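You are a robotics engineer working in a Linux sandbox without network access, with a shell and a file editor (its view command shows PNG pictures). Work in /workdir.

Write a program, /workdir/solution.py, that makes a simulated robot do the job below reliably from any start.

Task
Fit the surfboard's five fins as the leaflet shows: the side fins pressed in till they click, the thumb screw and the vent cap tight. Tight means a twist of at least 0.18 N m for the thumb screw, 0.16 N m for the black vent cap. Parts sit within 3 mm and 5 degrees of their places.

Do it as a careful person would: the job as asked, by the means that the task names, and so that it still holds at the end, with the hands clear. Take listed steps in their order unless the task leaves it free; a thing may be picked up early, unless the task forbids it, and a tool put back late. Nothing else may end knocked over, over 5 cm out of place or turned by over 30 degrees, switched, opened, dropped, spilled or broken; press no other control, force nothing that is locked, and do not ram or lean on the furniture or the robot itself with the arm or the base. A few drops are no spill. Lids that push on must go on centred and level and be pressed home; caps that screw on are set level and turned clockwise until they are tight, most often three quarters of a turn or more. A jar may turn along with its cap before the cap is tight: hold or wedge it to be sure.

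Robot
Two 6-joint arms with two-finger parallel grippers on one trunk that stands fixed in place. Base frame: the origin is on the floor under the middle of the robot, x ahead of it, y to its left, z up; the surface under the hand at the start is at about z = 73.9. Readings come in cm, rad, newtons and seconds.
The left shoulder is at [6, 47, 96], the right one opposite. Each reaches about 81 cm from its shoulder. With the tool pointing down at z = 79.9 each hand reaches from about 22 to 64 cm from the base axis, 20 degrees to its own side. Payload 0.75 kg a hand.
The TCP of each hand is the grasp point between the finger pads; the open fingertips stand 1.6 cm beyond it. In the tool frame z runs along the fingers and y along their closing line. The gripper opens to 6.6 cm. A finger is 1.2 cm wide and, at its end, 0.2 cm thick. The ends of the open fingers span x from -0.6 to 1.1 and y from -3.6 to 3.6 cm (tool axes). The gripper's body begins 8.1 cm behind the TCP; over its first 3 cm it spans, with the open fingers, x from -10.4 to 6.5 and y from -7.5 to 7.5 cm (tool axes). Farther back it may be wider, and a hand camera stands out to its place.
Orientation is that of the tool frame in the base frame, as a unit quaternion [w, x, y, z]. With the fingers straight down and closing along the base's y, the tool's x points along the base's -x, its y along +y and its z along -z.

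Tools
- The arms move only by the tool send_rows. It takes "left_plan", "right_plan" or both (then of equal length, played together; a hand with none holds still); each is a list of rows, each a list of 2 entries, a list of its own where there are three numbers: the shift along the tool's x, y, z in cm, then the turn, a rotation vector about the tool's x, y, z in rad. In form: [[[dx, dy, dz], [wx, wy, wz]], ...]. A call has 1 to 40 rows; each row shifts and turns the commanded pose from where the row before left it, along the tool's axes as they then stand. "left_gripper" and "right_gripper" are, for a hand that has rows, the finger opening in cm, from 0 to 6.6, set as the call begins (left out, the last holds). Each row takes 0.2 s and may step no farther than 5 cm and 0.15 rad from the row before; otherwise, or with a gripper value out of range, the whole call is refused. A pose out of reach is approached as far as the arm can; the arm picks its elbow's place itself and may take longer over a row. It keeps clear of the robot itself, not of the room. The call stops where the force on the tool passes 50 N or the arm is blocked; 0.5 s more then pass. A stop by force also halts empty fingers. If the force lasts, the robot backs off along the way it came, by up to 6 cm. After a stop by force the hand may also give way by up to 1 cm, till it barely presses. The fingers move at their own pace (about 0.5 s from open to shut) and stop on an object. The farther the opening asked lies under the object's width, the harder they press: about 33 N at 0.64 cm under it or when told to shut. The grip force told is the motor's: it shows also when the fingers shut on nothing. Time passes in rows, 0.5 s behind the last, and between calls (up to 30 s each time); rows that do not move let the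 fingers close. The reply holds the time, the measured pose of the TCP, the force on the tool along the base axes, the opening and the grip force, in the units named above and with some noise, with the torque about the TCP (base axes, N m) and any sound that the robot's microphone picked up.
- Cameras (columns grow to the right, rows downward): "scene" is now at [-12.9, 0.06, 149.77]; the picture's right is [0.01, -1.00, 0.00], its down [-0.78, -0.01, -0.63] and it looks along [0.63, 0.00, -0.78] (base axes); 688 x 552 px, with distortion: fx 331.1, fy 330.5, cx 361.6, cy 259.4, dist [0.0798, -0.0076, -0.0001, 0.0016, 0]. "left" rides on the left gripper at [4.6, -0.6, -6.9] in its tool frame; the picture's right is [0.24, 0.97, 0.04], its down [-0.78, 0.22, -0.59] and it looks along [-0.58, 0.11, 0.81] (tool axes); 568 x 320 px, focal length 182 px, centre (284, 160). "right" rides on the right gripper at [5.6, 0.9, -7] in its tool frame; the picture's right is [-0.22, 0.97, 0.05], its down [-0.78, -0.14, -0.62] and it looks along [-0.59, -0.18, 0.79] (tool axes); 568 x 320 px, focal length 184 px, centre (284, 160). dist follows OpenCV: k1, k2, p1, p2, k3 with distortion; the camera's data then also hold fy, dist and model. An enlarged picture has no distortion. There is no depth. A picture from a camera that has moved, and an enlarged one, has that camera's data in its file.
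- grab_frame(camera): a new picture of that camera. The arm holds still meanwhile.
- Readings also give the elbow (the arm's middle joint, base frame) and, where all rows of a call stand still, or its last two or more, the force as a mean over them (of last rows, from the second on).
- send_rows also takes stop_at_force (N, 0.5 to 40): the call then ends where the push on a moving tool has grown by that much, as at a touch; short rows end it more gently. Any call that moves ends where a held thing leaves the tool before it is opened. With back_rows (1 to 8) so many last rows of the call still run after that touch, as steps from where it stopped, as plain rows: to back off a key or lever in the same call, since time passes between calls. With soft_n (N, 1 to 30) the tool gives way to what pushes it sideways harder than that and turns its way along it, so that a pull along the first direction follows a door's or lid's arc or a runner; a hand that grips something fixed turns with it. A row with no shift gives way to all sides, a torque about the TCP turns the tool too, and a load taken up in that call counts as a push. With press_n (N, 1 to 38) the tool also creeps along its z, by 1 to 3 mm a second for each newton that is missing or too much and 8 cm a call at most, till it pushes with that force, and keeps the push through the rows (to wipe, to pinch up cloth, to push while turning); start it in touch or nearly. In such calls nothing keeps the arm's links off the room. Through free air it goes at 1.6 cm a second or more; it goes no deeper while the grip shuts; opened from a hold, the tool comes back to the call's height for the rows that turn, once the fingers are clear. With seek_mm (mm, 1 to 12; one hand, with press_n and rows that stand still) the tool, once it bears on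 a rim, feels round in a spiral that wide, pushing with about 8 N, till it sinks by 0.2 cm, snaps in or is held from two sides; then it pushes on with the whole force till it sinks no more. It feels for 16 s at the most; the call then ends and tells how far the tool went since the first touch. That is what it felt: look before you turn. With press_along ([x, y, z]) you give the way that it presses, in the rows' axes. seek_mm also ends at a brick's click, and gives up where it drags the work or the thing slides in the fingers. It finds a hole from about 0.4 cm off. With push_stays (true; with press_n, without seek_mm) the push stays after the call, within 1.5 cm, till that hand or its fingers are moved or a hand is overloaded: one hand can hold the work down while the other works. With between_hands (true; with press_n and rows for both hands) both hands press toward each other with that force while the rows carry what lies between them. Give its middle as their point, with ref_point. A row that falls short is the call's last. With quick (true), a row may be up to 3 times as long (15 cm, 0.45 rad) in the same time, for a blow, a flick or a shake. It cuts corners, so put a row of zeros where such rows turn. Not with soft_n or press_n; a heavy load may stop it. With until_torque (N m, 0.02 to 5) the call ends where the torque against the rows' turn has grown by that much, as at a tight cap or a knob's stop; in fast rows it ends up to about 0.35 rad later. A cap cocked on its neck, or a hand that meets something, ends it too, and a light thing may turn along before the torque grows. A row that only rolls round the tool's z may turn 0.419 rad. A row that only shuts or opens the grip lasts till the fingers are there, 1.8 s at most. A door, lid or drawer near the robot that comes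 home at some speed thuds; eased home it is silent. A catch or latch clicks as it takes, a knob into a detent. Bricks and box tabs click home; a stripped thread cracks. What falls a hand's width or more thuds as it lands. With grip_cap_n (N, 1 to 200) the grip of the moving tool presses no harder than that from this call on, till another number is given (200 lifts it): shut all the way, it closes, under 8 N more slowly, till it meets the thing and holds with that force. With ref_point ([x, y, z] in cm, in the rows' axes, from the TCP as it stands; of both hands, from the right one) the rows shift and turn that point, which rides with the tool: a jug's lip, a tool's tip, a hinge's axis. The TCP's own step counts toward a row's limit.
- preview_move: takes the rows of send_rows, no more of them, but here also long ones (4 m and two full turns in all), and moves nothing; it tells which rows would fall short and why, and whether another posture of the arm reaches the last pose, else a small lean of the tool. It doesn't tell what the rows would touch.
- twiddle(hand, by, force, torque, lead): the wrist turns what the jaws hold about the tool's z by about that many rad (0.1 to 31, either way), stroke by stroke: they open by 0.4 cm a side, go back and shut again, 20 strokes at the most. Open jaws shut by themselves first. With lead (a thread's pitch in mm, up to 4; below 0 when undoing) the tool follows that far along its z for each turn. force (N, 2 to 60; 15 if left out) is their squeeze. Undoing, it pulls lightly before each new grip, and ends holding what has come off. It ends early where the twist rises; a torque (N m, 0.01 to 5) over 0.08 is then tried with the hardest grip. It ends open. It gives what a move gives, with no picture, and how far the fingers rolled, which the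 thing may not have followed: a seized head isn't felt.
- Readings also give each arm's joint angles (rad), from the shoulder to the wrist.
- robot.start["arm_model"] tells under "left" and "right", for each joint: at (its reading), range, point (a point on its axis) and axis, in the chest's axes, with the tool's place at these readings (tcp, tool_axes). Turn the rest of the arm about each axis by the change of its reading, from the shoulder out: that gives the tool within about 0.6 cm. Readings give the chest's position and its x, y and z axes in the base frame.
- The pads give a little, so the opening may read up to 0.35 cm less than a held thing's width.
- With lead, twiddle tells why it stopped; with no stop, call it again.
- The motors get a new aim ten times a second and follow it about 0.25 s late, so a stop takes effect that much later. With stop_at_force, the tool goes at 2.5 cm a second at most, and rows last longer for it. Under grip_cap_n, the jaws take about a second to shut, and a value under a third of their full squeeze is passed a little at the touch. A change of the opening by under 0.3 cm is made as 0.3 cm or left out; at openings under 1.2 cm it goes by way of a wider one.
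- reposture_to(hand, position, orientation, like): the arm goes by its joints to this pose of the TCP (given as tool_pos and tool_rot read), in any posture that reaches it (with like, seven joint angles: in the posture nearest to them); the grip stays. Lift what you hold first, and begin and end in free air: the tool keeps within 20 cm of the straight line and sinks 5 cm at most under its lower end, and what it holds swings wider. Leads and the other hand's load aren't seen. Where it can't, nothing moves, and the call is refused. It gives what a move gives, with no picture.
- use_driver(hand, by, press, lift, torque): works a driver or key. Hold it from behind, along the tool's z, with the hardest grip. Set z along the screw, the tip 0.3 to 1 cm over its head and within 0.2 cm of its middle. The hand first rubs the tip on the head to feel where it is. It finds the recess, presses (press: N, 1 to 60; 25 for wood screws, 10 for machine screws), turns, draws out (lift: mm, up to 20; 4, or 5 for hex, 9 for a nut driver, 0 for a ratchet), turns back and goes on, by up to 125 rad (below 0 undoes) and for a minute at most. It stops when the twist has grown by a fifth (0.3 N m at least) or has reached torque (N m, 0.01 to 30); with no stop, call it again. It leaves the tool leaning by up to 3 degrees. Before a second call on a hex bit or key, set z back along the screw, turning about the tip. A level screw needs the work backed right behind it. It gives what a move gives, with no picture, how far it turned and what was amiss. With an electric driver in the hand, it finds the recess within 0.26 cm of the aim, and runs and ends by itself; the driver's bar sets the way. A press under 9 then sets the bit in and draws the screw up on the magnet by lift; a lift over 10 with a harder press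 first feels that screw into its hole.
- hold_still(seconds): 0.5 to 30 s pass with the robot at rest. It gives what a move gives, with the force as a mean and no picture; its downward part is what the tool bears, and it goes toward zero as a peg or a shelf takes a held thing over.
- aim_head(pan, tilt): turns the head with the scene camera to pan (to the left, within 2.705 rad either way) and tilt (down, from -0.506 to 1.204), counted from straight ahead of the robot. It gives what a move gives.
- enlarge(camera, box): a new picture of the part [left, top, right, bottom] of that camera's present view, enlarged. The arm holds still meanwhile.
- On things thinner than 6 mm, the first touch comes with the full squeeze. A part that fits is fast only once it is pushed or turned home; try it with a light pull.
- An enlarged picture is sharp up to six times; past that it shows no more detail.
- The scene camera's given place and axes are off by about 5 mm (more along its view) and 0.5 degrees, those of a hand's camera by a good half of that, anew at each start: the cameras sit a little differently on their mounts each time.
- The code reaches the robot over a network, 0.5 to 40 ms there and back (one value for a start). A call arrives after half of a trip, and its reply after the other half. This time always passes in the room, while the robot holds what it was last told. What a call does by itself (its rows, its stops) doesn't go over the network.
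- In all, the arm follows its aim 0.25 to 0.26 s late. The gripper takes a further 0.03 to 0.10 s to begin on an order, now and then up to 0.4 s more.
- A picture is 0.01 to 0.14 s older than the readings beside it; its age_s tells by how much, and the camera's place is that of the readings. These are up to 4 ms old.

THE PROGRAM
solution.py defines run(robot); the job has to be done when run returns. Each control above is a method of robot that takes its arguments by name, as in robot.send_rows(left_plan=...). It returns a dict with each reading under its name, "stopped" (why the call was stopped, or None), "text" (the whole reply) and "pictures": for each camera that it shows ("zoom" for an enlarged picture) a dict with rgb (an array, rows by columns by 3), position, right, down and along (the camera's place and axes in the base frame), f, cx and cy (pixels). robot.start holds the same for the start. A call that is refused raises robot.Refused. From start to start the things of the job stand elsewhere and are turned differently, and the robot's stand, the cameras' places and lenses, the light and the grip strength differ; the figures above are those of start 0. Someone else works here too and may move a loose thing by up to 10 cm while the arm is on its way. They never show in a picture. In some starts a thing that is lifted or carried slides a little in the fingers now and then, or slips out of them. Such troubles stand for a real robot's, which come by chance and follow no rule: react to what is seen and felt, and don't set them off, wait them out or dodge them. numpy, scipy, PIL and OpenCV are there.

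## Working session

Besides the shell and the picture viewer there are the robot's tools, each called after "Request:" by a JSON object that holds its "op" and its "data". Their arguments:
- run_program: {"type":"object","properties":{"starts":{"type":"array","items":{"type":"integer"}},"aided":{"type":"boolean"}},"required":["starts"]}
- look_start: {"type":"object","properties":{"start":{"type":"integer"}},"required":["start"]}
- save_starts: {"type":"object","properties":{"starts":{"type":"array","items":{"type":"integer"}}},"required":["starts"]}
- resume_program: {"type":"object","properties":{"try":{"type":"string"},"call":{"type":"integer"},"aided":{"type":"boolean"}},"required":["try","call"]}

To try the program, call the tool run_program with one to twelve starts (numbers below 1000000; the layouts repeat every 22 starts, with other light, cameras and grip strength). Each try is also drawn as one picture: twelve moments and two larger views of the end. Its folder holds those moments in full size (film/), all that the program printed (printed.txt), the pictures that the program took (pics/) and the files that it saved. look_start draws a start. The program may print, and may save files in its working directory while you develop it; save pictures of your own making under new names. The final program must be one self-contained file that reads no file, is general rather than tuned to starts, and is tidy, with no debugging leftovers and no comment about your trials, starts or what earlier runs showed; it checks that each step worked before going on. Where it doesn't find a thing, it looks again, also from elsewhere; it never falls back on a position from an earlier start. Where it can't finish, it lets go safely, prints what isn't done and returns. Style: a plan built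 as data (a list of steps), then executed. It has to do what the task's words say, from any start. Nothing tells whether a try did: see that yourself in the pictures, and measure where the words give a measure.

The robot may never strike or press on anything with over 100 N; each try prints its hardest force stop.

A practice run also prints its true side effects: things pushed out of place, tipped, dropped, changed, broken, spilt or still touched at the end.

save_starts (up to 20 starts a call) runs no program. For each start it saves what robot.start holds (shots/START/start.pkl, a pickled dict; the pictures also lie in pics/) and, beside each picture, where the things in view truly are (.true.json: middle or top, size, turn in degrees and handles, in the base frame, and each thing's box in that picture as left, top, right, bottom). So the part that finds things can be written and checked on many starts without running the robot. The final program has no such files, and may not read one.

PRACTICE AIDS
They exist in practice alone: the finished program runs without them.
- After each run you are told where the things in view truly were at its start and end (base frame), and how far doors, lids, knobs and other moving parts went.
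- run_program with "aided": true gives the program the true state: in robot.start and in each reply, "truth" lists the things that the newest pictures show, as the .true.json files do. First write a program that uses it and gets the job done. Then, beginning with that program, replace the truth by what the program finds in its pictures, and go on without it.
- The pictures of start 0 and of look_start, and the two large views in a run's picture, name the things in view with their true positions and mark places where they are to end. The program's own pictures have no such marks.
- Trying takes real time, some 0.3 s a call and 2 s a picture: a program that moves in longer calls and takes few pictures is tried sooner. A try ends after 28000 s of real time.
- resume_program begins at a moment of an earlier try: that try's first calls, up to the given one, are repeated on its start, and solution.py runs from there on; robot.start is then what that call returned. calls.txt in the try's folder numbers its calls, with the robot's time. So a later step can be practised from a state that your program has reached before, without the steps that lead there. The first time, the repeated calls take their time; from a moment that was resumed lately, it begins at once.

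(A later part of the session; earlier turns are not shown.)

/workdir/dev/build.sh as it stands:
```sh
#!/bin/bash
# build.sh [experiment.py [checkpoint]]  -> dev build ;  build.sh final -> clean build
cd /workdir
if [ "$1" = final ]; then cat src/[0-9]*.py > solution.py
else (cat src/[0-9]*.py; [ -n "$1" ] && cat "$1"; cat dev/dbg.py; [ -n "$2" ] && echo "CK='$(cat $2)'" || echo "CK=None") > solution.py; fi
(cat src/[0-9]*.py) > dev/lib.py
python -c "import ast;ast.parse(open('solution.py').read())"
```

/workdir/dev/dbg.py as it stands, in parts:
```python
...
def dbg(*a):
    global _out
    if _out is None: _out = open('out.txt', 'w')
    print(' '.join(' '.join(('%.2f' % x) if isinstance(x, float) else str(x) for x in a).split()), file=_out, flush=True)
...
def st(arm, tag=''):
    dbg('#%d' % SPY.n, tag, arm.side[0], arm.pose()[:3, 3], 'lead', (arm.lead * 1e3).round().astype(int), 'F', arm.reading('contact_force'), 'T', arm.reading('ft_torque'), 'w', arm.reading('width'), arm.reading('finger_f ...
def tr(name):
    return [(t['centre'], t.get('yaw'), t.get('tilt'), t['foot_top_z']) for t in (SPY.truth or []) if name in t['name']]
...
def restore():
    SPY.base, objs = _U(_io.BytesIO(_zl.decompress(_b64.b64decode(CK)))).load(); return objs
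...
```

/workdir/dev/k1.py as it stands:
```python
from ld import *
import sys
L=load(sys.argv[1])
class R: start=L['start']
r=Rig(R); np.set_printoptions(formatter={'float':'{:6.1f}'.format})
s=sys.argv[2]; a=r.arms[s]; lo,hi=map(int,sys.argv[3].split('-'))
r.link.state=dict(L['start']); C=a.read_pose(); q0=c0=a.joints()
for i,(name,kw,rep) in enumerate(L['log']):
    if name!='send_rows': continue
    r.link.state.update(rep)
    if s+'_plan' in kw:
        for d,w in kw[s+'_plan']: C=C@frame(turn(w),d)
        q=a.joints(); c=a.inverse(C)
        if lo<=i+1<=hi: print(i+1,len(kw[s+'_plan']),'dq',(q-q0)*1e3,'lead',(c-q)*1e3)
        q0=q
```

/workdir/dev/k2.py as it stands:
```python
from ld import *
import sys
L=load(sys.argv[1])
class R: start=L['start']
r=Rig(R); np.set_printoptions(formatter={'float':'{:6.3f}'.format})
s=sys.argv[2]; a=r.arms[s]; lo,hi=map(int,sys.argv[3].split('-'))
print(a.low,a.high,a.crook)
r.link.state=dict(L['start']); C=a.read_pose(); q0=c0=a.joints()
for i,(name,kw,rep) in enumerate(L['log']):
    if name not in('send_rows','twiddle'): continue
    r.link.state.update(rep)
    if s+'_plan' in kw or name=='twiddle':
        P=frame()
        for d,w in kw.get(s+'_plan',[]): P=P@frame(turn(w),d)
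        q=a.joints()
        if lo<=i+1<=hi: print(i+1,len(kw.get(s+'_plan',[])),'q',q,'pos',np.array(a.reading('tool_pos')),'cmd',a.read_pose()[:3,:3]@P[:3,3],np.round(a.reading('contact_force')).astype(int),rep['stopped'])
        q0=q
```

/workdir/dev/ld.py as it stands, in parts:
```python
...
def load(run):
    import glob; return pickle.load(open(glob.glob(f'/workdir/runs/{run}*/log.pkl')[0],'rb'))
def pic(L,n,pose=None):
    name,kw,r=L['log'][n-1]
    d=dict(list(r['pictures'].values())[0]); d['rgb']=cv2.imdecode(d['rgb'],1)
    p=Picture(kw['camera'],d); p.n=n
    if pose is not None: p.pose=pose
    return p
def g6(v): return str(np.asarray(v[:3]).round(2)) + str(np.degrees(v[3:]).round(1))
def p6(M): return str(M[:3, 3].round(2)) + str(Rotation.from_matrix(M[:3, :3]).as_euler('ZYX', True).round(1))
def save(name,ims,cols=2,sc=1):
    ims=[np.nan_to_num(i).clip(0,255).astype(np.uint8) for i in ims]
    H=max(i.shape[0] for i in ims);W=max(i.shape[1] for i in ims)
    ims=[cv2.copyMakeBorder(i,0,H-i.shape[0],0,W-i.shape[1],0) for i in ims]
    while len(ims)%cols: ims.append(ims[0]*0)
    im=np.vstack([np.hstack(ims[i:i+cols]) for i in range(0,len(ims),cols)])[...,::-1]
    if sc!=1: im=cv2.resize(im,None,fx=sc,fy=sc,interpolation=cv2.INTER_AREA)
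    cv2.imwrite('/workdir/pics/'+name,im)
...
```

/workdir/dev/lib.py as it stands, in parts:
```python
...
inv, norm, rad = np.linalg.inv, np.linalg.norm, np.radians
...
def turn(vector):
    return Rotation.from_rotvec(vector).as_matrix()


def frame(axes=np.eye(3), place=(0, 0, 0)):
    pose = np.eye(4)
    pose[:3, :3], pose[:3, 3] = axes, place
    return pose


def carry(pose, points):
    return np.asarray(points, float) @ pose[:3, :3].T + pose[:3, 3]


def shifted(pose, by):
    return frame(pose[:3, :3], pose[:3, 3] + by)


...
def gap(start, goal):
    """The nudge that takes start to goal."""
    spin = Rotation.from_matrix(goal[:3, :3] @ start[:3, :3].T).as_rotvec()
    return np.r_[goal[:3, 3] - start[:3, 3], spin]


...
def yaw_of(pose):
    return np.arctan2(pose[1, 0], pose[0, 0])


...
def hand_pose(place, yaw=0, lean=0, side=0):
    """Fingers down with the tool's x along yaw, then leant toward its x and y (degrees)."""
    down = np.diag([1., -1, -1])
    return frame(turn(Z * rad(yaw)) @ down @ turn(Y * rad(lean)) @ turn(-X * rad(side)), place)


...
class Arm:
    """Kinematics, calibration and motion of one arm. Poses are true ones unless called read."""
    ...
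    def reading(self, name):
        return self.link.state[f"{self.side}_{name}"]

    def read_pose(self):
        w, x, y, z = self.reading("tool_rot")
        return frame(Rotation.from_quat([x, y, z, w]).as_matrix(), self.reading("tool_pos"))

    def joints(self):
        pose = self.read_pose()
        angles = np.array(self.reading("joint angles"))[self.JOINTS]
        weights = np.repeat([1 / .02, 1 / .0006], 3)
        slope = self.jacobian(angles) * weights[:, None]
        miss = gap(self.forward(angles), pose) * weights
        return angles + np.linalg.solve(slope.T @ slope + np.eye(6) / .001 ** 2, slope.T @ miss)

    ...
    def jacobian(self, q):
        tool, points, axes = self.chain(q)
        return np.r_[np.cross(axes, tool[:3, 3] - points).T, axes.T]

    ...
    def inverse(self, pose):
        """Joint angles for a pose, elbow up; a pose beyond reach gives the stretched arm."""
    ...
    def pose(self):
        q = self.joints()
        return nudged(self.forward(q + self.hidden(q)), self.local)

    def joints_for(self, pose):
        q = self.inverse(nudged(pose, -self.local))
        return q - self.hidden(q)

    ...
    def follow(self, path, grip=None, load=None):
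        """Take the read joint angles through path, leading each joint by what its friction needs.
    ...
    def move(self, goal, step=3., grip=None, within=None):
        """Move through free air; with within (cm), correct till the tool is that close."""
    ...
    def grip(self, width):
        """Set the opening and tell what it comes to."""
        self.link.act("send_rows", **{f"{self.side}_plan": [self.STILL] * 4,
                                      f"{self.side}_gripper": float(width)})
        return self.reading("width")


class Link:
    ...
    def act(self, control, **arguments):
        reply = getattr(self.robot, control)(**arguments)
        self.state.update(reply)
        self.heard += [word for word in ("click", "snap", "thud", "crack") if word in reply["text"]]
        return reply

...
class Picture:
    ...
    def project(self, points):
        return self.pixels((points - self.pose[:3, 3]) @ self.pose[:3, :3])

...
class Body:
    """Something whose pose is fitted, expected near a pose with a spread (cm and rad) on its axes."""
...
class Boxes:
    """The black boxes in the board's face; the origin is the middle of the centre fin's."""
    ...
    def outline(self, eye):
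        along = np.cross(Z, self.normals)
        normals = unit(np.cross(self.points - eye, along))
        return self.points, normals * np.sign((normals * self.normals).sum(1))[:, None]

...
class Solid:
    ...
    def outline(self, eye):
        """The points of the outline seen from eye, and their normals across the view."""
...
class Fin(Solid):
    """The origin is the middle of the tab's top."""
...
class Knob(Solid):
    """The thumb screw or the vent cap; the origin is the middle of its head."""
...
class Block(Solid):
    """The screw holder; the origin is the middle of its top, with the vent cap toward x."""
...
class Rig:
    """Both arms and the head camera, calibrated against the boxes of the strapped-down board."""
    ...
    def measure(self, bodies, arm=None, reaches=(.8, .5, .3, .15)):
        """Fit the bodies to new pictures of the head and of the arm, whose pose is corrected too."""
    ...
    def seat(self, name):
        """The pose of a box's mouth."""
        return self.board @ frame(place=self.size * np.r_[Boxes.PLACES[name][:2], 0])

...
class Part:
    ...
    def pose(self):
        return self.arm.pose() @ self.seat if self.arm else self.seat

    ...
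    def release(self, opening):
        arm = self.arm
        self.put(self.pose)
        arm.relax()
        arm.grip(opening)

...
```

```bash
cd /workdir && grep -v "out of reach" runs/013_start15/out.txt | sed -n '85,300p' | sed 's/np.float64//g' | awk 'NR<=6 || NR>=15' | cut -c1-200 | grep -v "^seen\|^\[" | head -150
```

```text
#590 f 1 [0.05 0.08 0.07][ 0.2 -0.1 0.2] F [2 0 2]
#591 f 1 [ 0.05 0.1 -0.24][ 0.1 -0.2 0.2] F [0 0 1]
#592 f 1 [-0.05 0.05 -0.64][ 0.3 -0.1 -0. ] F [-2 0 0]
inhand [0.01 0.04 0.94][122.7 -0. 179.3] [-0.02 -0.12 0.04][-0. 0. -0.1]
#593 f 2 [-0.04 0.03 -0.66][ 0.1 -0.2 -0. ] F [-5 1 8]
#594 f 2 [-0.03 0.03 -0.66][ 0.1 -0.2 -0.2] F [-3 0 8]
#595 f 2 [-0.03 0.03 -0.66][ 0.1 -0.2 -0.2] F [-3 0 9]
#851 f 1.50 [-0.07 -0.08 0.36][-0.2 0.2 0. ] F [ 0 -1 0]
#852 f 1.50 [-0.13 -0.03 0. ][-0.1 0.4 -0.2] F [-2 -2 2]
#853 f 1.50 [ 0.11 0.04 -0.06][ 0. -0.2 0.1] F [-3 -2 8]
#854 f 1.50 [ 0.16 0.05 -0.06][ 0. -0.3 0.2] F [-1 1 4]
#855 f 1.50 [ 0.15 0.04 -0.07][ 0. -0.3 0.1] F [-1 -1 9]
#925 f 1 [ 0.05 -0.04 0.43][ 0.2 -0. -0.4] F [ 6 -1 -1]
#926 f 1 [0.01 0.1 0.06][ 0.2 0.1 -0.1] F [-3 1 1]
#927 f 1 [0.02 0.09 0.03][ 0.3 0.1 -0.3] F [ 9 -2 -2]
#928 f 0 [-0. 0.04 0.25][ 0.2 0.2 -0.2] F [11 -2 -1]
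#935 f 1 [-0.05 0.05] [-0.13 -0.14 0.34][-0.6 0.3 -0.2] F [-5 0 0]
#936 f 1 [-0.05 0.05] [-0.04 -0.04 -0.07][-0.2 0.1 0.1] F [ 5 -2 -2]
#937 f 1 [-0.05 0.05] [-0.04 0.06 -0.1 ][0.2 0.1 0. ] F [ 7 -2 -2]
#938 f 0 [-0.05 0.05] [-0.05 -0.03 0.13][0.1 0.1 0. ] F [10 -1 -3]
#941 f 1 [ 0.01 -0.1 ] [ 0.06 -0.04 -0.18][-0.1 -0. -0.2] F [0 0 1]
#942 f 1 [ 0.01 -0.1 ] [ 0.09 0.04 -0.17][-0. 0. 0.] F [-2 1 -1]
#943 f 0 [ 0.01 -0.1 ] [ 0.06 -0.11 -0.01][-0.5 0.1 -0. ] F [ 0 0 -2]
#949 f 1 [0.07 0.1 ] [-0.06 -0. -0.31][ 0. 0.2 -0.2] F [ 1 0 -1]
#950 f 1 [0.07 0.1 ] [-0. -0.01 -0.55][ 0.1 0.2 -0.1] F [ 0 -1 1]
far rear tilt 5.50 local [-0.2 0.02 -0.03][-0. 0.3 0.2] inhand [0.03 0.05 0.02][-0.1 -0.9 0.2]
#951 f 2 [-0.02 0. -0.56][-0. 0. 0.] F [ 0 0 -1]
#952 f 2 [ 0.01 -0.04 -0.86][-0.1 -0.2 0.3] F [12 -2 1]
#953 f 3 [ 0.03 -0.01 -1.01][-0. -0.3 0.5] F [ 1 -1 6]
#954 f 6 [ 0.04 0.05 -1.15][-0.1 -0.3 0.7] F [-3 0 7]
#955 f 10 [ 0.07 0.02 -1.13][-0.1 -0.3 0.7] F [13 -4 6]
#956 f 15 [ 0.07 0.08 -1.25][-0. -0.4 0.9] F [ 4 -2 17]
#957 f 20 [ 0.08 0.12 -1.33][-0.1 -0.5 1. ] F [ 4 -2 21]
final [-0.17 -0.01 -0.08][ 0.7 0.5 -0. ] {'scene': (0.6909090909090909)}
final [0.01 0. 0.14][-0.4 0.1 0.1] {'scene': (0.6727272727272727)}
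#962 upright l [65.16 22.16 87.36] lead [ 1 19 -10 -3 5 5] F [-7.6, 1.9, -0.2] T [0.01, -0.12, 0.07] w 1.65 0.10
final [0.01 0. 0.14][-0.4 0.1 0.1] {'scene': (0.6636363636363637)}
lean 21
final [-0.01 -0. 0.14][-0.3 0.3 0.1] {'scene': (0.7909090909090909)}
top 2 [-0.04 -0.04 -0.08][-0.5 0.2 -0.1] [-2.9, 1.6, 0.4]
top 2 [ 0.01 0.02 -0.09][ 0. 0.1 -0.2] [7.0, -4.4, 4.9]
top 5 [ 0.02 -0.01 -0.13][ 0.1 -0. -0.3] [6.5, -3.2, 6.4]
#981 send_rows ['heard: snap']
top 10 [ 0.06 0.03 -0.29][-0.1 0.3 -0.2] [-9.1, 3.4, 14.6]
final [ 0.01 -0. 0.03][-0.2 0.7 0. ] {'scene': (0.6818181818181818)}
final [-0.03 -0. -0.06][-1.2 0.2 0.1] {'scene': (0.8181818181818182)}
#1032 f 1 [-0.04 0. 0.02][0.1 0. 0. ] F [0 0 1]
#1033 f 1 [ 0.01 -0.02 -0.34][-0. 0. 0.3] F [0 0 2]
#1034 f 1 [-0.01 -0.03 -0.67][-0.1 -0. 0.1] F [-2 0 1]
near rear tilt 0.00 local [-0.04 0.01 0.11][ 0.1 -0. -0. ] inhand [-0.06 0.02 0.08][ 0.1 -0.5 0.1]
#1035 f 2 [-0.01 -0.04 -1.12][-0.1 -0.1 -0. ] F [0 0 3]
#1036 f 2 [ 0.08 0.01 -1.17][-0.1 -0.2 0.2] F [-2 1 8]
#1037 send_rows ['heard: snap']
#1037 f 3 [ 0.06 -0.02 -1.26][-0.1 -0.3 0.2] F [-2 2 10]
final [0.04 0. 0.04][-0.1 -0. -0. ] {'scene': (0.8545454545454545)}
#1094 f 1 [-0.02 0.05 0.33][-0.1 0.1 -0.1] F [ 8 0 -2]
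#1095 f 1 [-0.02 0.07 0.33][ 0.1 0.1 -0.3] F [ 8 1 -2]
#1096 f 1 [-0.02 0.07 0.33][ 0.1 0.1 -0.3] F [8 0 0]
#1097 f 1 [-0.02 0.07 0.33][ 0.1 0.1 -0.3] F [ 9 1 -2]
#1098 f 1 [-0.02 0.07 0.33][ 0.1 0.1 -0.3] F [ 7 -1 -2]
#1099 f 1 [-0.02 0.07 0.33][ 0.1 0.1 -0.3] F [ 8 0 -2]
#1100 f 1 [-0.02 0.07 0.33][ 0.1 0.1 -0.3] F [ 8 -1 -1]
#1101 f 1 [-0.02 0.07 0.33][ 0.1 0.1 -0.3] F [ 8 0 -1]
#1102 f 1 [-0.02 0.07 0.33][ 0.1 0.1 -0.3] F [ 8 0 -1]
#1103 f 1 [-0.02 0.07 0.33][ 0.1 0.1 -0.3] F [ 8 0 -2]
#1104 f 1 [-0.02 0.07 0.33][ 0.1 0.1 -0.3] F [ 8 0 -1]
#1105 f 1 [-0.02 0.07 0.33][ 0.1 0.1 -0.3] F [ 9 0 -1]
#1106 f 1 [-0.02 0.07 0.33][ 0.1 0.1 -0.3] F [ 7 0 -1]
#1107 f 1 [-0.02 0.07 0.33][ 0.1 0.1 -0.3] F [ 7 0 -1]
#1108 f 1 [-0.02 0.07 0.33][ 0.1 0.1 -0.3] F [ 8 0 -1]
#1109 f 1 [-0.02 0.07 0.33][ 0.1 0.1 -0.3] F [ 8 0 -1]
#1110 f 1 [-0.02 0.07 0.33][ 0.1 0.1 -0.3] F [ 8 0 -1]
#1111 f 1 [-0.02 0.07 0.33][ 0.1 0.1 -0.3] F [ 9 0 -1]
#1112 f 1 [-0.02 0.07 0.33][ 0.1 0.1 -0.3] F [ 8 -1 -1]
#1113 f 1 [-0.02 0.07 0.33][ 0.1 0.1 -0.3] F [ 8 0 -1]
#1114 f 1 [-0.02 0.07 0.33][ 0.1 0.1 -0.3] F [ 7 0 -1]
#1115 f 1 [-0.02 0.07 0.33][ 0.1 0.1 -0.3] F [ 8 0 -1]
#1116 f 1 [-0.02 0.07 0.33][ 0.1 0.1 -0.3] F [ 8 -1 -1]
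#1117 f 1 [-0.02 0.07 0.33][ 0.1 0.1 -0.3] F [ 8 0 -2]
#1118 f 1 [-0.02 0.07 0.33][ 0.1 0.1 -0.3] F [ 8 0 -1]
#1119 f 1 [-0.02 0.07 0.33][ 0.1 0.1 -0.3] F [ 8 0 -2]
#1120 f 1 [-0.02 0.07 0.33][ 0.1 0.1 -0.3] F [ 8 -1 -2]
#1121 f 1 [-0.02 0.07 0.33][ 0.1 0.1 -0.3] F [ 8 0 -2]
#1122 f 1 [-0.02 0.07 0.33][ 0.1 0.1 -0.3] F [ 8 -1 -2]
#1123 f 1 [-0.02 0.07 0.33][ 0.1 0.1 -0.3] F [ 8 0 -2]
#1124 f 1 [-0.02 0.07 0.33][ 0.1 0.1 -0.3] F [ 8 0 -1]
#1125 f 1 [-0.02 0.07 0.33][ 0.1 0.1 -0.3] F [ 7 0 -1]
#1126 f 1 [-0.02 0.07 0.33][ 0.1 0.1 -0.3] F [ 8 0 -2]
#1127 f 1 [-0.02 0.07 0.33][ 0.1 0.1 -0.3] F [ 9 0 -2]
#1128 f 1 [-0.02 0.07 0.33][ 0.1 0.1 -0.3] F [ 8 0 -2]
#1129 f 1 [-0.02 0.07 0.33][ 0.1 0.1 -0.3] F [ 8 0 -2]
#1130 f 1 [-0.02 0.07 0.33][ 0.1 0.1 -0.3] F [ 8 -1 -2]
#1131 f 1 [-0.02 0.07 0.33][ 0.1 0.1 -0.3] F [ 9 0 -2]
#1132 f 1 [-0.02 0.07 0.33][ 0.1 0.1 -0.3] F [8 0 0]
#1133 f 1 [-0.02 0.07 0.33][ 0.1 0.1 -0.3] F [ 7 0 -1]
#1134 f 1 [-0.02 0.07 0.33][ 0.1 0.1 -0.3] F [ 8 0 -1]
#1135 f 1 [-0.02 0.07 0.33][ 0.1 0.1 -0.3] F [ 8 0 -1]
#1136 f 1 [-0.02 0.07 0.33][ 0.1 0.1 -0.3] F [ 8 0 -1]
#1137 f 1 [-0.02 0.07 0.33][ 0.1 0.1 -0.3] F [ 8 0 -1]
#1138 f 1 [-0.02 0.07 0.34][ 0.1 0.1 -0.3] F [ 8 0 -1]
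#1139 f 1 [-0.02 0.07 0.33][ 0.1 0.1 -0.3] F [ 8 0 -1]
#1140 f 1 [-0.02 0.07 0.33][ 0.1 0.1 -0.3] F [ 9 0 -2]
#1141 f 1 [-0.02 0.07 0.34][ 0.1 0.1 -0.3] F [ 8 -1 -1]
#1142 f 1 [-0.02 0.07 0.34][ 0.1 0.1 -0.3] F [ 8 -1 -1]
#1143 f 1 [-0.02 0.07 0.34][ 0.1 0.1 -0.3] F [ 7 0 -2]
#1144 f 1 [-0.02 0.07 0.34][ 0.1 0.1 -0.3] F [ 7 0 -1]
#1145 f 1 [-0.02 0.07 0.34][ 0.1 0.1 -0.3] F [ 8 0 -1]
#1146 f 1 [-0.02 0.07 0.34][ 0.1 0.1 -0.3] F [ 8 0 -2]
#1147 f 1 [-0.02 0.07 0.34][ 0.1 0.1 -0.3] F [ 8 0 -2]
#1148 f 1 [-0.02 0.07 0.34][ 0.1 0.1 -0.3] F [ 8 1 -1]
#1149 f 1 [-0.02 0.07 0.34][ 0.1 0.1 -0.3] F [ 8 0 -1]
#1150 f 1 [-0.03 0.07 0.34][ 0.1 0.1 -0.3] F [ 8 -1 0]
#1151 f 1 [-0.03 0.07 0.34][ 0.1 0.1 -0.3] F [ 8 0 -2]
#1152 f 1 [-0.03 0.07 0.34][ 0.1 0.1 -0.3] F [ 8 -1 -1]
#1153 f 1 [-0.03 0.07 0.34][ 0.1 0.1 -0.3] F [ 8 0 -1]
#1154 f 1 [-0.03 0.07 0.34][ 0.1 0.1 -0.3] F [ 7 -1 -1]
#1155 f 1 [-0.03 0.07 0.34][ 0.1 0.1 -0.3] F [ 7 0 -1]
#1156 f 1 [-0.03 0.07 0.34][ 0.1 0.1 -0.3] F [ 7 0 -1]
#1157 f 1 [-0.03 0.07 0.34][ 0.1 0.1 -0.3] F [ 8 -1 -1]
#1158 f 1 [-0.03 0.07 0.34][ 0.1 0.1 -0.3] F [ 8 0 -2]
#1159 f 1 [-0.03 0.07 0.34][ 0.1 0.1 -0.3] F [ 8 0 -1]
#1160 f 1 [-0.03 0.07 0.34][ 0.1 0.1 -0.3] F [ 8 0 -2]
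#1161 f 1 [-0.03 0.07 0.34][ 0.1 0.1 -0.3] F [ 8 0 -2]
#1162 f 1 [-0.03 0.07 0.34][ 0.1 0.1 -0.3] F [ 7 0 -2]
#1163 f 1 [-0.03 0.07 0.34][ 0.1 0.1 -0.3] F [ 7 1 -1]
#1164 f 1 [-0.03 0.07 0.34][ 0.1 0.1 -0.3] F [ 8 0 -2]
#1165 f 1 [-0.03 0.07 0.34][ 0.1 0.1 -0.3] F [ 8 0 -2]
#1166 f 1 [-0.03 0.07 0.34][ 0.1 0.1 -0.3] F [ 7 0 -1]
#1167 f 1 [-0.03 0.07 0.34][ 0.1 0.1 -0.3] F [ 7 0 -1]
#1168 f 1 [-0.03 0.07 0.34][ 0.1 0.1 -0.3] F [ 7 1 -1]
#1169 f 1 [-0.03 0.07 0.34][ 0.1 0.1 -0.3] F [ 6 -1 -1]
#1170 f 1 [-0.03 0.07 0.34][ 0.1 0.1 -0.3] F [ 8 0 -3]
#1171 f 1 [-0.03 0.07 0.34][ 0.1 0.1 -0.3] F [ 7 0 -2]
#1172 f 1 [-0.03 0.07 0.34][ 0.1 0.1 -0.3] F [ 8 0 -1]
#1173 f 1 [-0.03 0.07 0.34][ 0.1 0.1 -0.3] F [ 7 0 -2]
#1174 f 1 [-0.03 0.07 0.34][ 0.1 0.1 -0.3] F [ 7 0 -1]
#1175 f 1 [-0.03 0.07 0.34][ 0.1 0.1 -0.3] F [ 7 0 -2]
#1176 f 1 [-0.03 0.07 0.34][ 0.1 0.1 -0.3] F [ 8 0 -2]
#1177 f 1 [-0.03 0.07 0.34][ 0.1 0.1 -0.3] F [ 7 0 -2]
#1178 f 1 [-0.03 0.07 0.34][ 0.1 0.1 -0.3] F [ 7 0 -1]
#1179 f 1 [-0.03 0.07 0.34][ 0.1 0.1 -0.3] F [ 8 1 -1]
#1180 f 1 [-0.03 0.07 0.34][ 0.1 0.1 -0.3] F [ 8 0 -1]
#1181 f 1 [-0.03 0.07 0.34][ 0.1 0.1 -0.3] F [8 0 0]
#1182 f 1 [-0.03 0.07 0.34][ 0.1 0.1 -0.3] F [ 8 0 -2]
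#1183 f 1 [-0.03 0.07 0.34][ 0.1 0.1 -0.3] F [ 8 -1 0]
#1184 f 1 [-0.03 0.07 0.34][ 0.1 0.1 -0.3] F [ 8 -1 -1]
#1185 f 1 [-0.03 0.07 0.34][ 0.1 0.1 -0.3] F [ 8 0 -1]
#1186 f 1 [-0.03 0.07 0.34][ 0.1 0.1 -0.3] F [ 8 0 -1]
#1187 f 1 [-0.03 0.07 0.34][ 0.1 0.1 -0.3] F [ 8 -1 -1]
#1188 f 1 [-0.03 0.07 0.34][ 0.1 0.1 -0.3] F [ 8 0 -1]
```

```bash
cd /workdir && sed -n '/^#120[0-9]/,$p' runs/013_start15/out.txt | sed 's/np.float64//g' | cut -c1-150 | tail -48 | head -40; cd dev; python k2.py 013 left 1092-1096 | cut -c1-200;  python k1.py 013 left 188-236 | cut -c1-150 | head -5
```

```text
#1200 f 1 [-0.03 0.07 0.35][ 0.1 0.1 -0.3] F [ 7 0 -2]
#1201 f 1 [-0.03 0.07 0.35][ 0.1 0.1 -0.3] F [ 7 0 -1]
#1202 f 1 [-0.03 0.07 0.35][ 0.1 0.1 -0.3] F [ 8 0 -2]
#1203 f 1 [-0.03 0.07 0.35][ 0.1 0.1 -0.3] F [ 8 0 -1]
#1204 f 1 [-0.03 0.07 0.35][ 0.1 0.1 -0.3] F [7 0 0]
#1205 f 1 [-0.03 0.07 0.35][ 0.1 0.1 -0.3] F [ 8 0 -2]
#1206 f 1 [-0.03 0.07 0.36][ 0.1 0.1 -0.3] F [ 8 1 -1]
#1207 f 1 [-0.02 -0.14 0.01][-0.2 0.1 -0.3] F [12 -1 -1]
#1208 f 1 [ 0.01 -0.11 -0.4 ][0. 0. 0.] F [ 5 -1 1]
#1209 f 1 [ 0.07 -0.14 -0.53][ 0.1 -0.1 0. ] F [3 0 4]
far front tilt 14.00 local [-0.25 -0.09 -0.08][0.1 0.2 0. ] inhand [-0.12 0.02 -0.06][-0.1 -0.1 0.2]
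#1210 f 2 [ 0.06 -0.08 -0.55][ 0.2 -0.3 0.1] F [-2 0 8]
#1211 f 2 [ 0.09 -0.08 -0.55][ 0.2 -0.3 0.1] F [2 2 8]
#1212 f 3 [ 0.1 -0.1 -0.56][ 0.2 -0.4 0.2] F [ 6 1 10]
#1213 f 6 [ 0.06 -0.09 -0.57][ 0.2 -0.3 0.1] F [-3 -1 6]
final [-0.47 -0.02 -0.02][ 8.6 0.6 -0.6] {'scene': (0.6573426573426573)}
final [-0.44 -0.02 -0.02][ 8.6 0.4 -0.6] {'scene': (0.6573426573426573)}
#1223 upright l [69.22 34.44 89.35] lead [ -5 -21 22 6 -12 -12] F [1.3, -0.3, -1.6] T [0.03, -0.01, 0.04] w 1.68 0.40
final [0.03 0. 0.41][2.5 2.7 0.1] {'scene': (0.7692307692307693)}
lean 23
final [ 0.01 -0. 0.19][0.2 0.1 0.3] {'scene': (0.8461538461538461)}
top 2 [ 0.08 -0.08 0.16][ 0. -0. 0.] [1.1, -0.1, 1.5]
top 2 [ 0.09 -0.01 0.1 ][ 0.2 -0. -0. ] [-9.6, 2.3, 4.2]
#1241 send_rows ['heard: snap']
top 5 [ 0.12 -0.08 -0.04][-0.1 0.1 -0.1] [-9.3, 2.3, 7.9]
final [ 0.02 -0. 0.03][0.1 0.1 0.3] {'scene': (0.8181818181818182)}
final [ 0.02 -0. 0.05][-0.1 0.1 0.2] {'scene': (0.8461538461538461)}
#1295 f 1 [ 0.06 -0.02 0.01][ 0.3 -0.1 -0.4] F [0 0 1]
#1296 f 1 [ 0.02 -0.05 -0.34][-0.2 -0. -0.2] F [-1 0 1]
#1297 f 1 [-0.02 -0.04 -0.67][-0.3 0.1 0. ] F [0 0 1]
near front tilt 0.00 local [-0.02 -0.05 0.01][ 0.1 0.1 -0.1] inhand [-0.06 0.03 0.07][-0.1 -0. -0.1]
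#1298 f 2 [-0. -0.06 -1.1 ][-0.2 0.1 -0.1] F [ 0 -1 1]
#1299 f 2 [ 0.02 0. -1.25][ 0. -0.2 0.1] F [-3 1 11]
#1300 f 3 [ 0.07 0.05 -1.24][ 0.2 -0.3 0. ] F [-4 3 14]
#1301 f 6 [ 0.09 0.03 -1.25][ 0.1 -0.3 -0. ] F [-3 1 13]
#1302 f 10 [ 0.09 0.05 -1.27][ 0.2 -0.3 0. ] F [-2 2 19]
#1303 f 15 [ 0.09 0.05 -1.28][ 0.2 -0.3 0. ] F [-4 1 20]
#1304 send_rows ['heard: snap']
#1304 f 20 [ 0.03 0.01 -1.38][ 0. -0.2 -0. ] F [-3 2 23]
final [ 0.01 -0. 0.06][-0.1 0.1 0.1] {'scene': (0.8461538461538461)}
[-2.954 -1.740  0.275 -2.934 -1.733 -2.934] [ 2.954  1.147  2.867  2.934  2.099  2.934] 0.19599470189601814
1092 1 q [ 0.023  1.011  0.611  0.624  1.288  1.405] pos [69.050 34.320 89.540] cmd [-0.015 -0.041  0.025] [13  0 -1] None
1093 2 q [ 0.023  1.008  0.599  0.621  1.299  1.406] pos [69.050 34.360 90.020] cmd [ 0.131  0.358  0.567] [ 8  0 -2] None
1094 3 q [ 0.023  1.009  0.603  0.621  1.298  1.405] pos [68.990 34.360 89.880] cmd [-0.145 -0.021 -0.732] [ 8  0 -2] None
1095 3 q [ 0.023  1.009  0.602  0.620  1.299  1.401] pos [69.000 34.360 89.880] cmd [-0.002  0.003 -0.146] [ 8  1 -2] None
1096 3 q [ 0.023  1.009  0.602  0.620  1.299  1.401] pos [69.000 34.360 89.880] cmd [ 0.000 -0.000  0.008] [8 0 0] None
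188 1 dq [  -1.2   -1.2    0.8    2.5   -3.6   -2.5] lead [  -1.7  -26.3    1.9   -9.2  -10.5   -1.6]
189 1 dq [   0.0    0.0    0.0    0.0    0.0    0.0] lead [  -2.1  -25.9    1.3   -8.2   -7.1   -3.5]
190 3 dq [   0.1    7.2    7.0    0.5   -7.0   -0.1] lead [  -2.1    8.1    6.0   -9.3   -8.7   -2.7]
191 3 dq [  -0.3    1.5   -2.6    0.7   -4.0   -2.1] lead [  -2.0   13.3   16.7  -10.0  -19.6   -0.4]
192 3 dq [  -0.1   -3.5    4.3   -0.2    2.0   -0.6] lead [  -1.3  -26.4    6.2  -10.0   -7.8    0.0]
```

```bash
cd /workdir/dev; cat > k4.py <<'E'
from ld import *
import sys
L=load(sys.argv[1]); lo,hi=map(int,sys.argv[2].split('-'))
for i,f in enumerate(L['fits']):
    if lo<=f['n']<=hi:
        b=f['bodies'][0]; print(i,f['n'],b[1],'from',p6(b[3]),'by',g6(gap(b[3],b[4])),'cam',[g6(gap(p[2],p[3])) for p in f['pics'][1:]],[(t['centre'],t['tilt']) for t in L['log'][f['n']-2][2].get('truth') or [] if sys.argv[3] in t['name']])
E
python k4.py 013 155-335 thumb; python k4.py 012 140-205 thumb; python - <<'E'
from ld import *
from show import shape
E
```

```text
48 158 screw from [46.4   6.3  86.46][87.3 -0.5 -0. ] by [ 0.13  0.03 -0.06][-0.   0.1  0. ] cam ['[-0.03  0.1   0.04][-0.   0.1 -0.1]'] [([47.0, 6.1, 85.4], 0)]
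49 166 screw from [46.53  6.33 86.4 ][87.3 -0.4  0.1] by [ 0.07  0.02 -0.07][0.  0.1 0. ] cam ['[-0.    0.04  0.03][-0.   0.  -0.1]'] [([47.0, 6.1, 85.4], 0)]
50 171 screw from [46.6   6.34 86.33][87.3 -0.4  0.2] by [-0.05  0.01  0.02][-0.   0.2  0. ] cam ['[0.02 0.04 0.01][-0.1  0.   0. ]'] [([47.0, 6.1, 85.4], 0)]
51 185 screw from [54.57 27.55 86.74][127.3  -0.1   0.2] by [-0.03  0.04  0.01][-0.2  0.1  0. ] cam ['[-0.08  0.03  0.03][-0.1 -0.  -0. ]'] [([55.1, 27.3, 85.7], 0)]
52 251 screw from [54.54 27.48 86.8 ][127.4   0.2   0.2] by [ 0.03 -0.03  0.03][-0.   0.2 -0. ] cam ['[0.01 0.06 0.02][-0.1 -0.1 -0. ]'] [([55.2, 27.2, 85.8], 1)]
53 333 screw from [54.61 27.55 84.9 ][0. 0. 0.] by [-0.    0.    0.25][0. 0. 0.] cam ['[-0.01 -0.02  0.05][-0.   0.1 -0. ]'] [([55.5, 27.4, 83.9], 0)]
47 147 screw holder from [46.27 10.54 85.4 ][87.4 -0.4 -0.1] by [ 0.04  0.09 -0.03][-0.2 -0.1 -0. ] cam [] [([46.6, 7.6, 85.4], 0)]
48 151 screw from [46.17  7.73 86.49][87.3 -0.3 -0.2] by [-0.02  0.   -0.08][-0.  0. -0.] cam ['[0.01 0.14 0.07][ 0.   0.  -0.1]'] [([46.6, 7.6, 85.4], 0)]
49 159 screw from [46.15  7.73 86.42][87.3 -0.2 -0.2] by [ 0.02  0.   -0.03][-0.1  0.1  0. ] cam ['[-0.01  0.05  0.01][-0.   0.1 -0. ]'] [([46.6, 7.6, 85.4], 0)]
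50 167 screw from [46.17  7.73 86.39][87.3 -0.2 -0.1] by [ 0.02  0.   -0.03][-0.   0.2  0. ] cam ['[ 0.01 -0.05  0.02][-0.1  0.   0. ]'] [([46.6, 7.6, 85.4], 0)]
51 182 screw from [54.6  27.48 86.86][127.3  -0.1  -0.1] by [0.06 0.01 0.04][-0.3  0.1  0. ] cam ['[-0.09  0.08  0.05][-0. -0. -0.]'] [([55.2, 27.2, 85.9], 0)]Traceback (most recent call last):
  File "<stdin>", line 2, in <module>
  File "/workdir/dev/show.py", line 4, in <module>
    L=load(sys.argv[1]); F=L['fits']
           ~~~~~~~~^^^
IndexError: list index out of range
```

```bash
cd /workdir/dev; cat > crop.py <<'E'
from ld import *
import sys
# crop.py run half-size-cm fit-indices : zoomed crops round the first body
L=load(sys.argv[1]); F=L['fits']
def shape(b):
    if b[0]=='Boxes': return Boxes(b[2])
    if b[0]=='Block': return Block(b[2])
    if b[0]=='Knob': return Knob(b[1],b[2])
    return Fin(b[1].strip('!'),b[2],'!' in b[1])
ims=[]
for a in sys.argv[3:]:
    f=F[int(a)]
    for n,cam,before,after in f['pics']:
        p=pic(L,n,after); c=f['bodies'][0][4][:3,3]; u=p.project(c); h=float(sys.argv[2])*p.focal[0]/norm(c-after[:3,3]); sc=180/h
        M=np.array([[sc,0,180-sc*u[0]],[0,sc,180-sc*u[1]]]); im=cv2.warpAffine(p.rgb,M,(360,360),flags=cv2.INTER_CUBIC).clip(0,255).astype(np.uint8)
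        for b in f['bodies']:
            pts,_=shape(b).outline(carry(inv(b[4]),p.pose[:3,3]))
            for v in p.project(carry(b[4],pts))@M[:,:2].T+M[:,2]: cv2.circle(im,tuple((np.clip(v,-99,999)*16).astype(int)),14,(0,255,0),-1,cv2.LINE_AA,4)
        cv2.putText(im,a,(3,16),0,.6,(255,0,255),2); ims.append(im)
save('a.png',ims,4)
E
python crop.py 013 3.2 50 51 53 60; python k4.py 013 560-600 cap
```

```text
61 560 vent from [46.63 12.21 86.19][87.3 -0.5 -0.1] by [-0.01 -0.    0.02][ 0. -0. -0.] cam ['[-0.01  0.02  0.02][-0. -0.  0.]'] [([47.4, 12.0, 85.4], 0)]
62 563 vent from [46.62 12.21 86.21][87.3 -0.5 -0.1] by [-0.   -0.    0.01][ 0. -0. -0.] cam ['[-0.    0.01 -0.  ][-0.  0.  0.]'] [([47.4, 12.0, 85.4], 0)]
63 577 vent from [55.23 40.6  85.76][87.1 -0.1  0. ] by [-0.21  0.13  0.02][-0.  0.  0.] cam ['[-0.02 -0.11  0.05][-0.   0.  -0.1]'] [([56.0, 40.6, 84.9], 1)]
64 599 vent from [55.16 40.59 84.37][0. 0. 0.] by [ 0.   -0.    0.04][ 0.  0. -0.] cam ['[-0.02  0.02  0.02][0. 0. 0.]'] [([56.1, 40.4, 83.5], 0)]
```

View /workdir/pics/a.png

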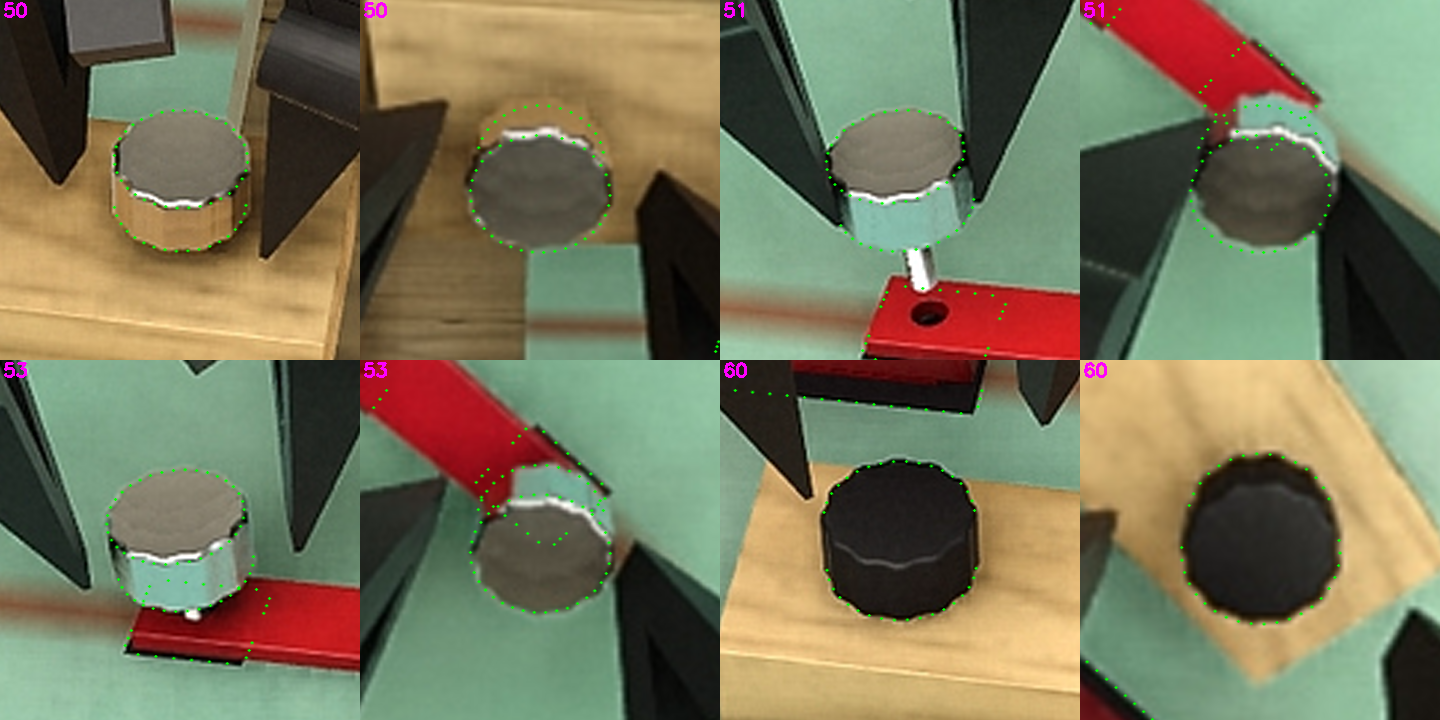

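```bash
cd /workdir/dev; cat > k5.py <<'E'
from ld import *
import sys
L=load(sys.argv[1])
class R: start=L['start']
r=Rig(R)
s=sys.argv[2]; a=r.arms[s]
r.link.state=dict(L['start']); C=a.read_pose(); q0=c0=a.joints(); D=[]
for i,(name,kw,rep) in enumerate(L['log']):
    if name!='send_rows': continue
    r.link.state.update(rep)
    if s+'_plan' in kw:
        for d,w in kw[s+'_plan']: C=C@frame(turn(w),d)
        q=a.joints(); c=a.inverse(C); J=a.jacobian(q); tau=-J.T@np.r_[np.array(a.reading('contact_force'))/100,a.reading('ft_torque')]
        D.append([i+1,*(q-q0)*1e3,*(c-q)*1e3,a.reading('contact_force')[2],*tau]); q0=q
D=np.array(D)
im=np.full((1000,1500,3),255,np.uint8)
lo,hi=map(int,sys.argv[3].split('-')); E=D[(D[:,0]>=lo)&(D[:,0]<=hi)]
for j in range(5):
    y0=100+200*j; m=np.median(E[:,7+j]); sc=[12,3.5,4,7,6][j]
    for v in range(-30,31,5):
        if abs(v*sc)<95: cv2.line(im,(0,int(y0-v*sc)),(1500,int(y0-v*sc)),(225,225,225)); cv2.putText(im,str(v),(0,int(y0-v*sc)),0,.35,(0,0,0))
    for k,e in enumerate(E):
        col=(0,0,255) if e[1+j]>.6 else (255,0,0) if e[1+j]<-.6 else (160,160,160)
        cv2.circle(im,(30+int(k*1100/len(E)),int(y0-(e[7+j]-m)*sc)),4,col,-1 if e[13]<3 else 1)
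        cv2.circle(im,(1330+int(e[14+j]/a.STIFFNESS[j]*1e3*sc),int(y0-(e[7+j]-m)*sc)),2,col,-1)
cv2.imwrite('../pics/a.png',im)
E
python k5.py 013 left 180-326
```

```text
(no output)
```

View /workdir/pics/a.png

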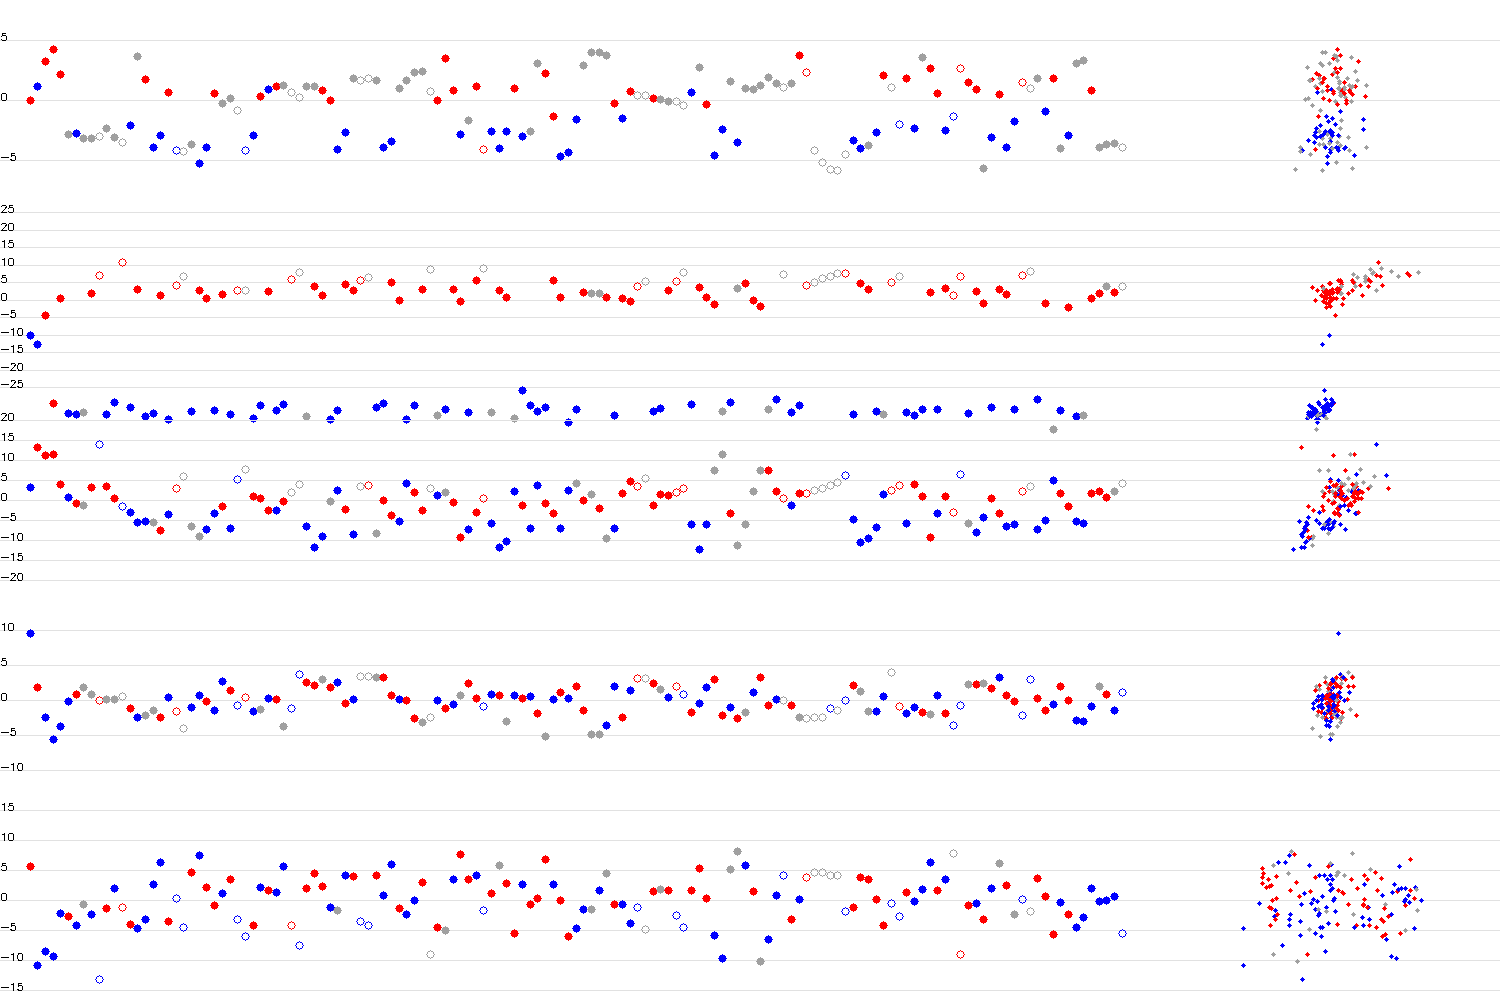

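```bash
cd /workdir; cat > dev/e4.py <<'E'
def run(robot):
    r=Rig(robot); a=r.left; S=Arm.STILL
    def row(d): return [[0,0,0],[0,0,d]]
    def zrow(d): return [[0,0,d],[0,0,0]]
    a.move(hand_pose((48,28,104),180))
    for tag,rows in (('1x.3',[zrow(.3)]),('10x.03',[zrow(.03)]*10),('.3+still',[zrow(.3),S,S]),('.3+tiny',[zrow(.3),zrow(.002),zrow(.002)]),('1x.1',[zrow(.1)]),('1x.03',[zrow(.03)]),('30x.004',[zrow(.004)]*30),('1x.01',[zrow(.01)]),('roll.1',[row(.1)]),('roll.01',[row(-.01)])):
        a.move(hand_pose((48,28,104),180)); a.move(hand_pose((48,28,102),180),.5); P=[]
        for i in range(16):
            r.link.act('send_rows',left_plan=rows); P.append(gap(hand_pose((48,28,104),180),a.read_pose()))
            if 'roll' in tag: P[-1][3:5]=a.read_pose()[:2,2]
        P=np.array(P)[1:]; t=np.arange(len(P)); res=P-np.vander(t,3)@np.polyfit(t,P,2)
        dbg(tag,res.std(0)*[10,10,10,1e3,1e3,1e3])
E
dev/build.sh dev/e4.py
```

```text
(no output)
```

Request:
{"op": "run_program", "data": {"starts": [15], "aided": true}}

```text
start 15: the program ran to its end; ended at 282 s after 181 calls; force stops 0; side effects: none; picture: runs/014_start15/film.png
truly, at the start (base frame, cm): red centre fin middle [62.3, -9.8, 82.3], turned -102.0 degrees; orange fin middle [38.6, -6.8, 81.3], turned -102.0 degrees; orange fin middle [44.3, -8.0, 81.3], turned -102.0 degrees; yellow fin middle [50.1, -9.0, 80.0], turned -102.0 degrees; yellow fin middle [55.7, -10.2, 80.0], turned -102.0 degrees; thumb screw middle [43.0, -26.0, 76.6], turned 43.0 degrees; black vent cap middle [48.3, -23.8, 76.6], turned -30.0 degrees; screw holder middle [45.7, -24.9, 75.3], turned -68.0 degrees; fin holder middle [50.3, -8.0, 75.4], turned -102.0 degrees
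truly, at the end (base frame, cm): red centre fin middle [62.3, -9.8, 82.3], turned -102.0 degrees; orange fin middle [38.6, -6.8, 81.3], turned -102.0 degrees; orange fin middle [44.3, -8.0, 81.3], turned -102.0 degrees; yellow fin middle [50.1, -9.0, 80.0], turned -102.0 degrees; yellow fin middle [55.7, -10.2, 80.0], turned -102.0 degrees; thumb screw middle [43.0, -26.0, 76.6], turned 43.0 degrees; black vent cap middle [48.3, -23.8, 76.6], turned -30.0 degrees; screw holder middle [45.7, -24.9, 75.3], turned -68.0 degrees; fin holder middle [50.3, -8.0, 75.4], turned -102.0 degrees
```

```bash
cd /workdir; cat runs/014*/out.txt
```

```text
1x.3 [0.35 0.15 0.65 0.51 1.47 0.49]
10x.03 [0.17 0.14 0.47 1.19 1.17 0.67]
.3+still [0.21 0.09 0.46 0.46 1.04 0. ]
.3+tiny [0.22 0.12 0.39 0.46 1.12 0.38]
1x.1 [0.26 0.15 0.51 0.87 1.28 0. ]
1x.03 [0.07 0.11 0.28 0. 0. 0.43]
30x.004 [0. 0. 0.03 0. 0. 0. ]
1x.01 [0.11 0.24 0.25 0. 0.68 0. ]
roll.1 [0.02 0.04 0. 0.48 0.53 2.17]
roll.01 [0. 0. 0. 0.02 0.39 2.5 ]
cpu 1.08
```

```bash
cd /workdir; cat > dev/e4.py <<'E'
def run(robot):
    r,w,k,kn,mouth=restore(); a=r.left; name=kn.shape.name; nm='thumb' if name=='screw' else 'cap'
    sh=kn.shape; z=kn.pose[2,3]; kn.release(sh.thick+1.2); seat=r.seat(name); hard=0
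    for stroke in range(8):
        b=Body(sh,frame(place=np.r_[seat[:2,3],z]),(.03,.03,.3,.001,.001,.001)); r.measure([b],a,(.5,.3,.15)); z=b.pose[2,3]; dbg('seen',[round(float(v),2) for v in b.seen.values()],b.pose[:3,3]-seat[:3,3],g6(a.local),tr(nm))
        q=a.joints(); q1=a.joints_for(hand_pose(b.pose[:3,3]+1.3*Z,180)); q1[5]=2.85
        a.follow(np.linspace(q,q1,int(abs(q1-q).max()/.14)+3)[1:])
        G=hand_pose(b.pose[:3,3]+1.3*Z,np.degrees(yaw_of(a.pose()))); a.move(G,.3,within=.06); a.grip(0); out=[]
        for i in range(19):
            rep=r.link.act('send_rows',left_plan=[[[0,0,0],[0,0,.1]]]*3); out.append(rep['left_ft_torque'][2])
            hard+=abs(out[-1])>.2
            if hard>8: break
        dbg(np.array(out),a.reading('width'),a.reading('finger_force'),g6(gap(G,a.pose())),a.joints()[5],a.reading('contact_force'))
        a.grip(sh.thick+1.2); q=a.joints(); q1=q.copy(); q1[5]=0.; a.follow(np.linspace(q,q1,22)[1:])
        if hard>8 or 'crack' in r.link.heard: break
    b=Body(sh,frame(place=np.r_[seat[:2,3],z]),(.03,.03,.3,.001,.001,.001)); r.measure([b],a,(.5,.3,.15)); dbg(b.pose[:3,3]-seat[:3,3],tr(nm))
    a.move(shifted(a.pose(),4*Z),1)
E
dev/build.sh dev/e4.py runs/013_start15/ck_329*
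```

```text
(no output)
```

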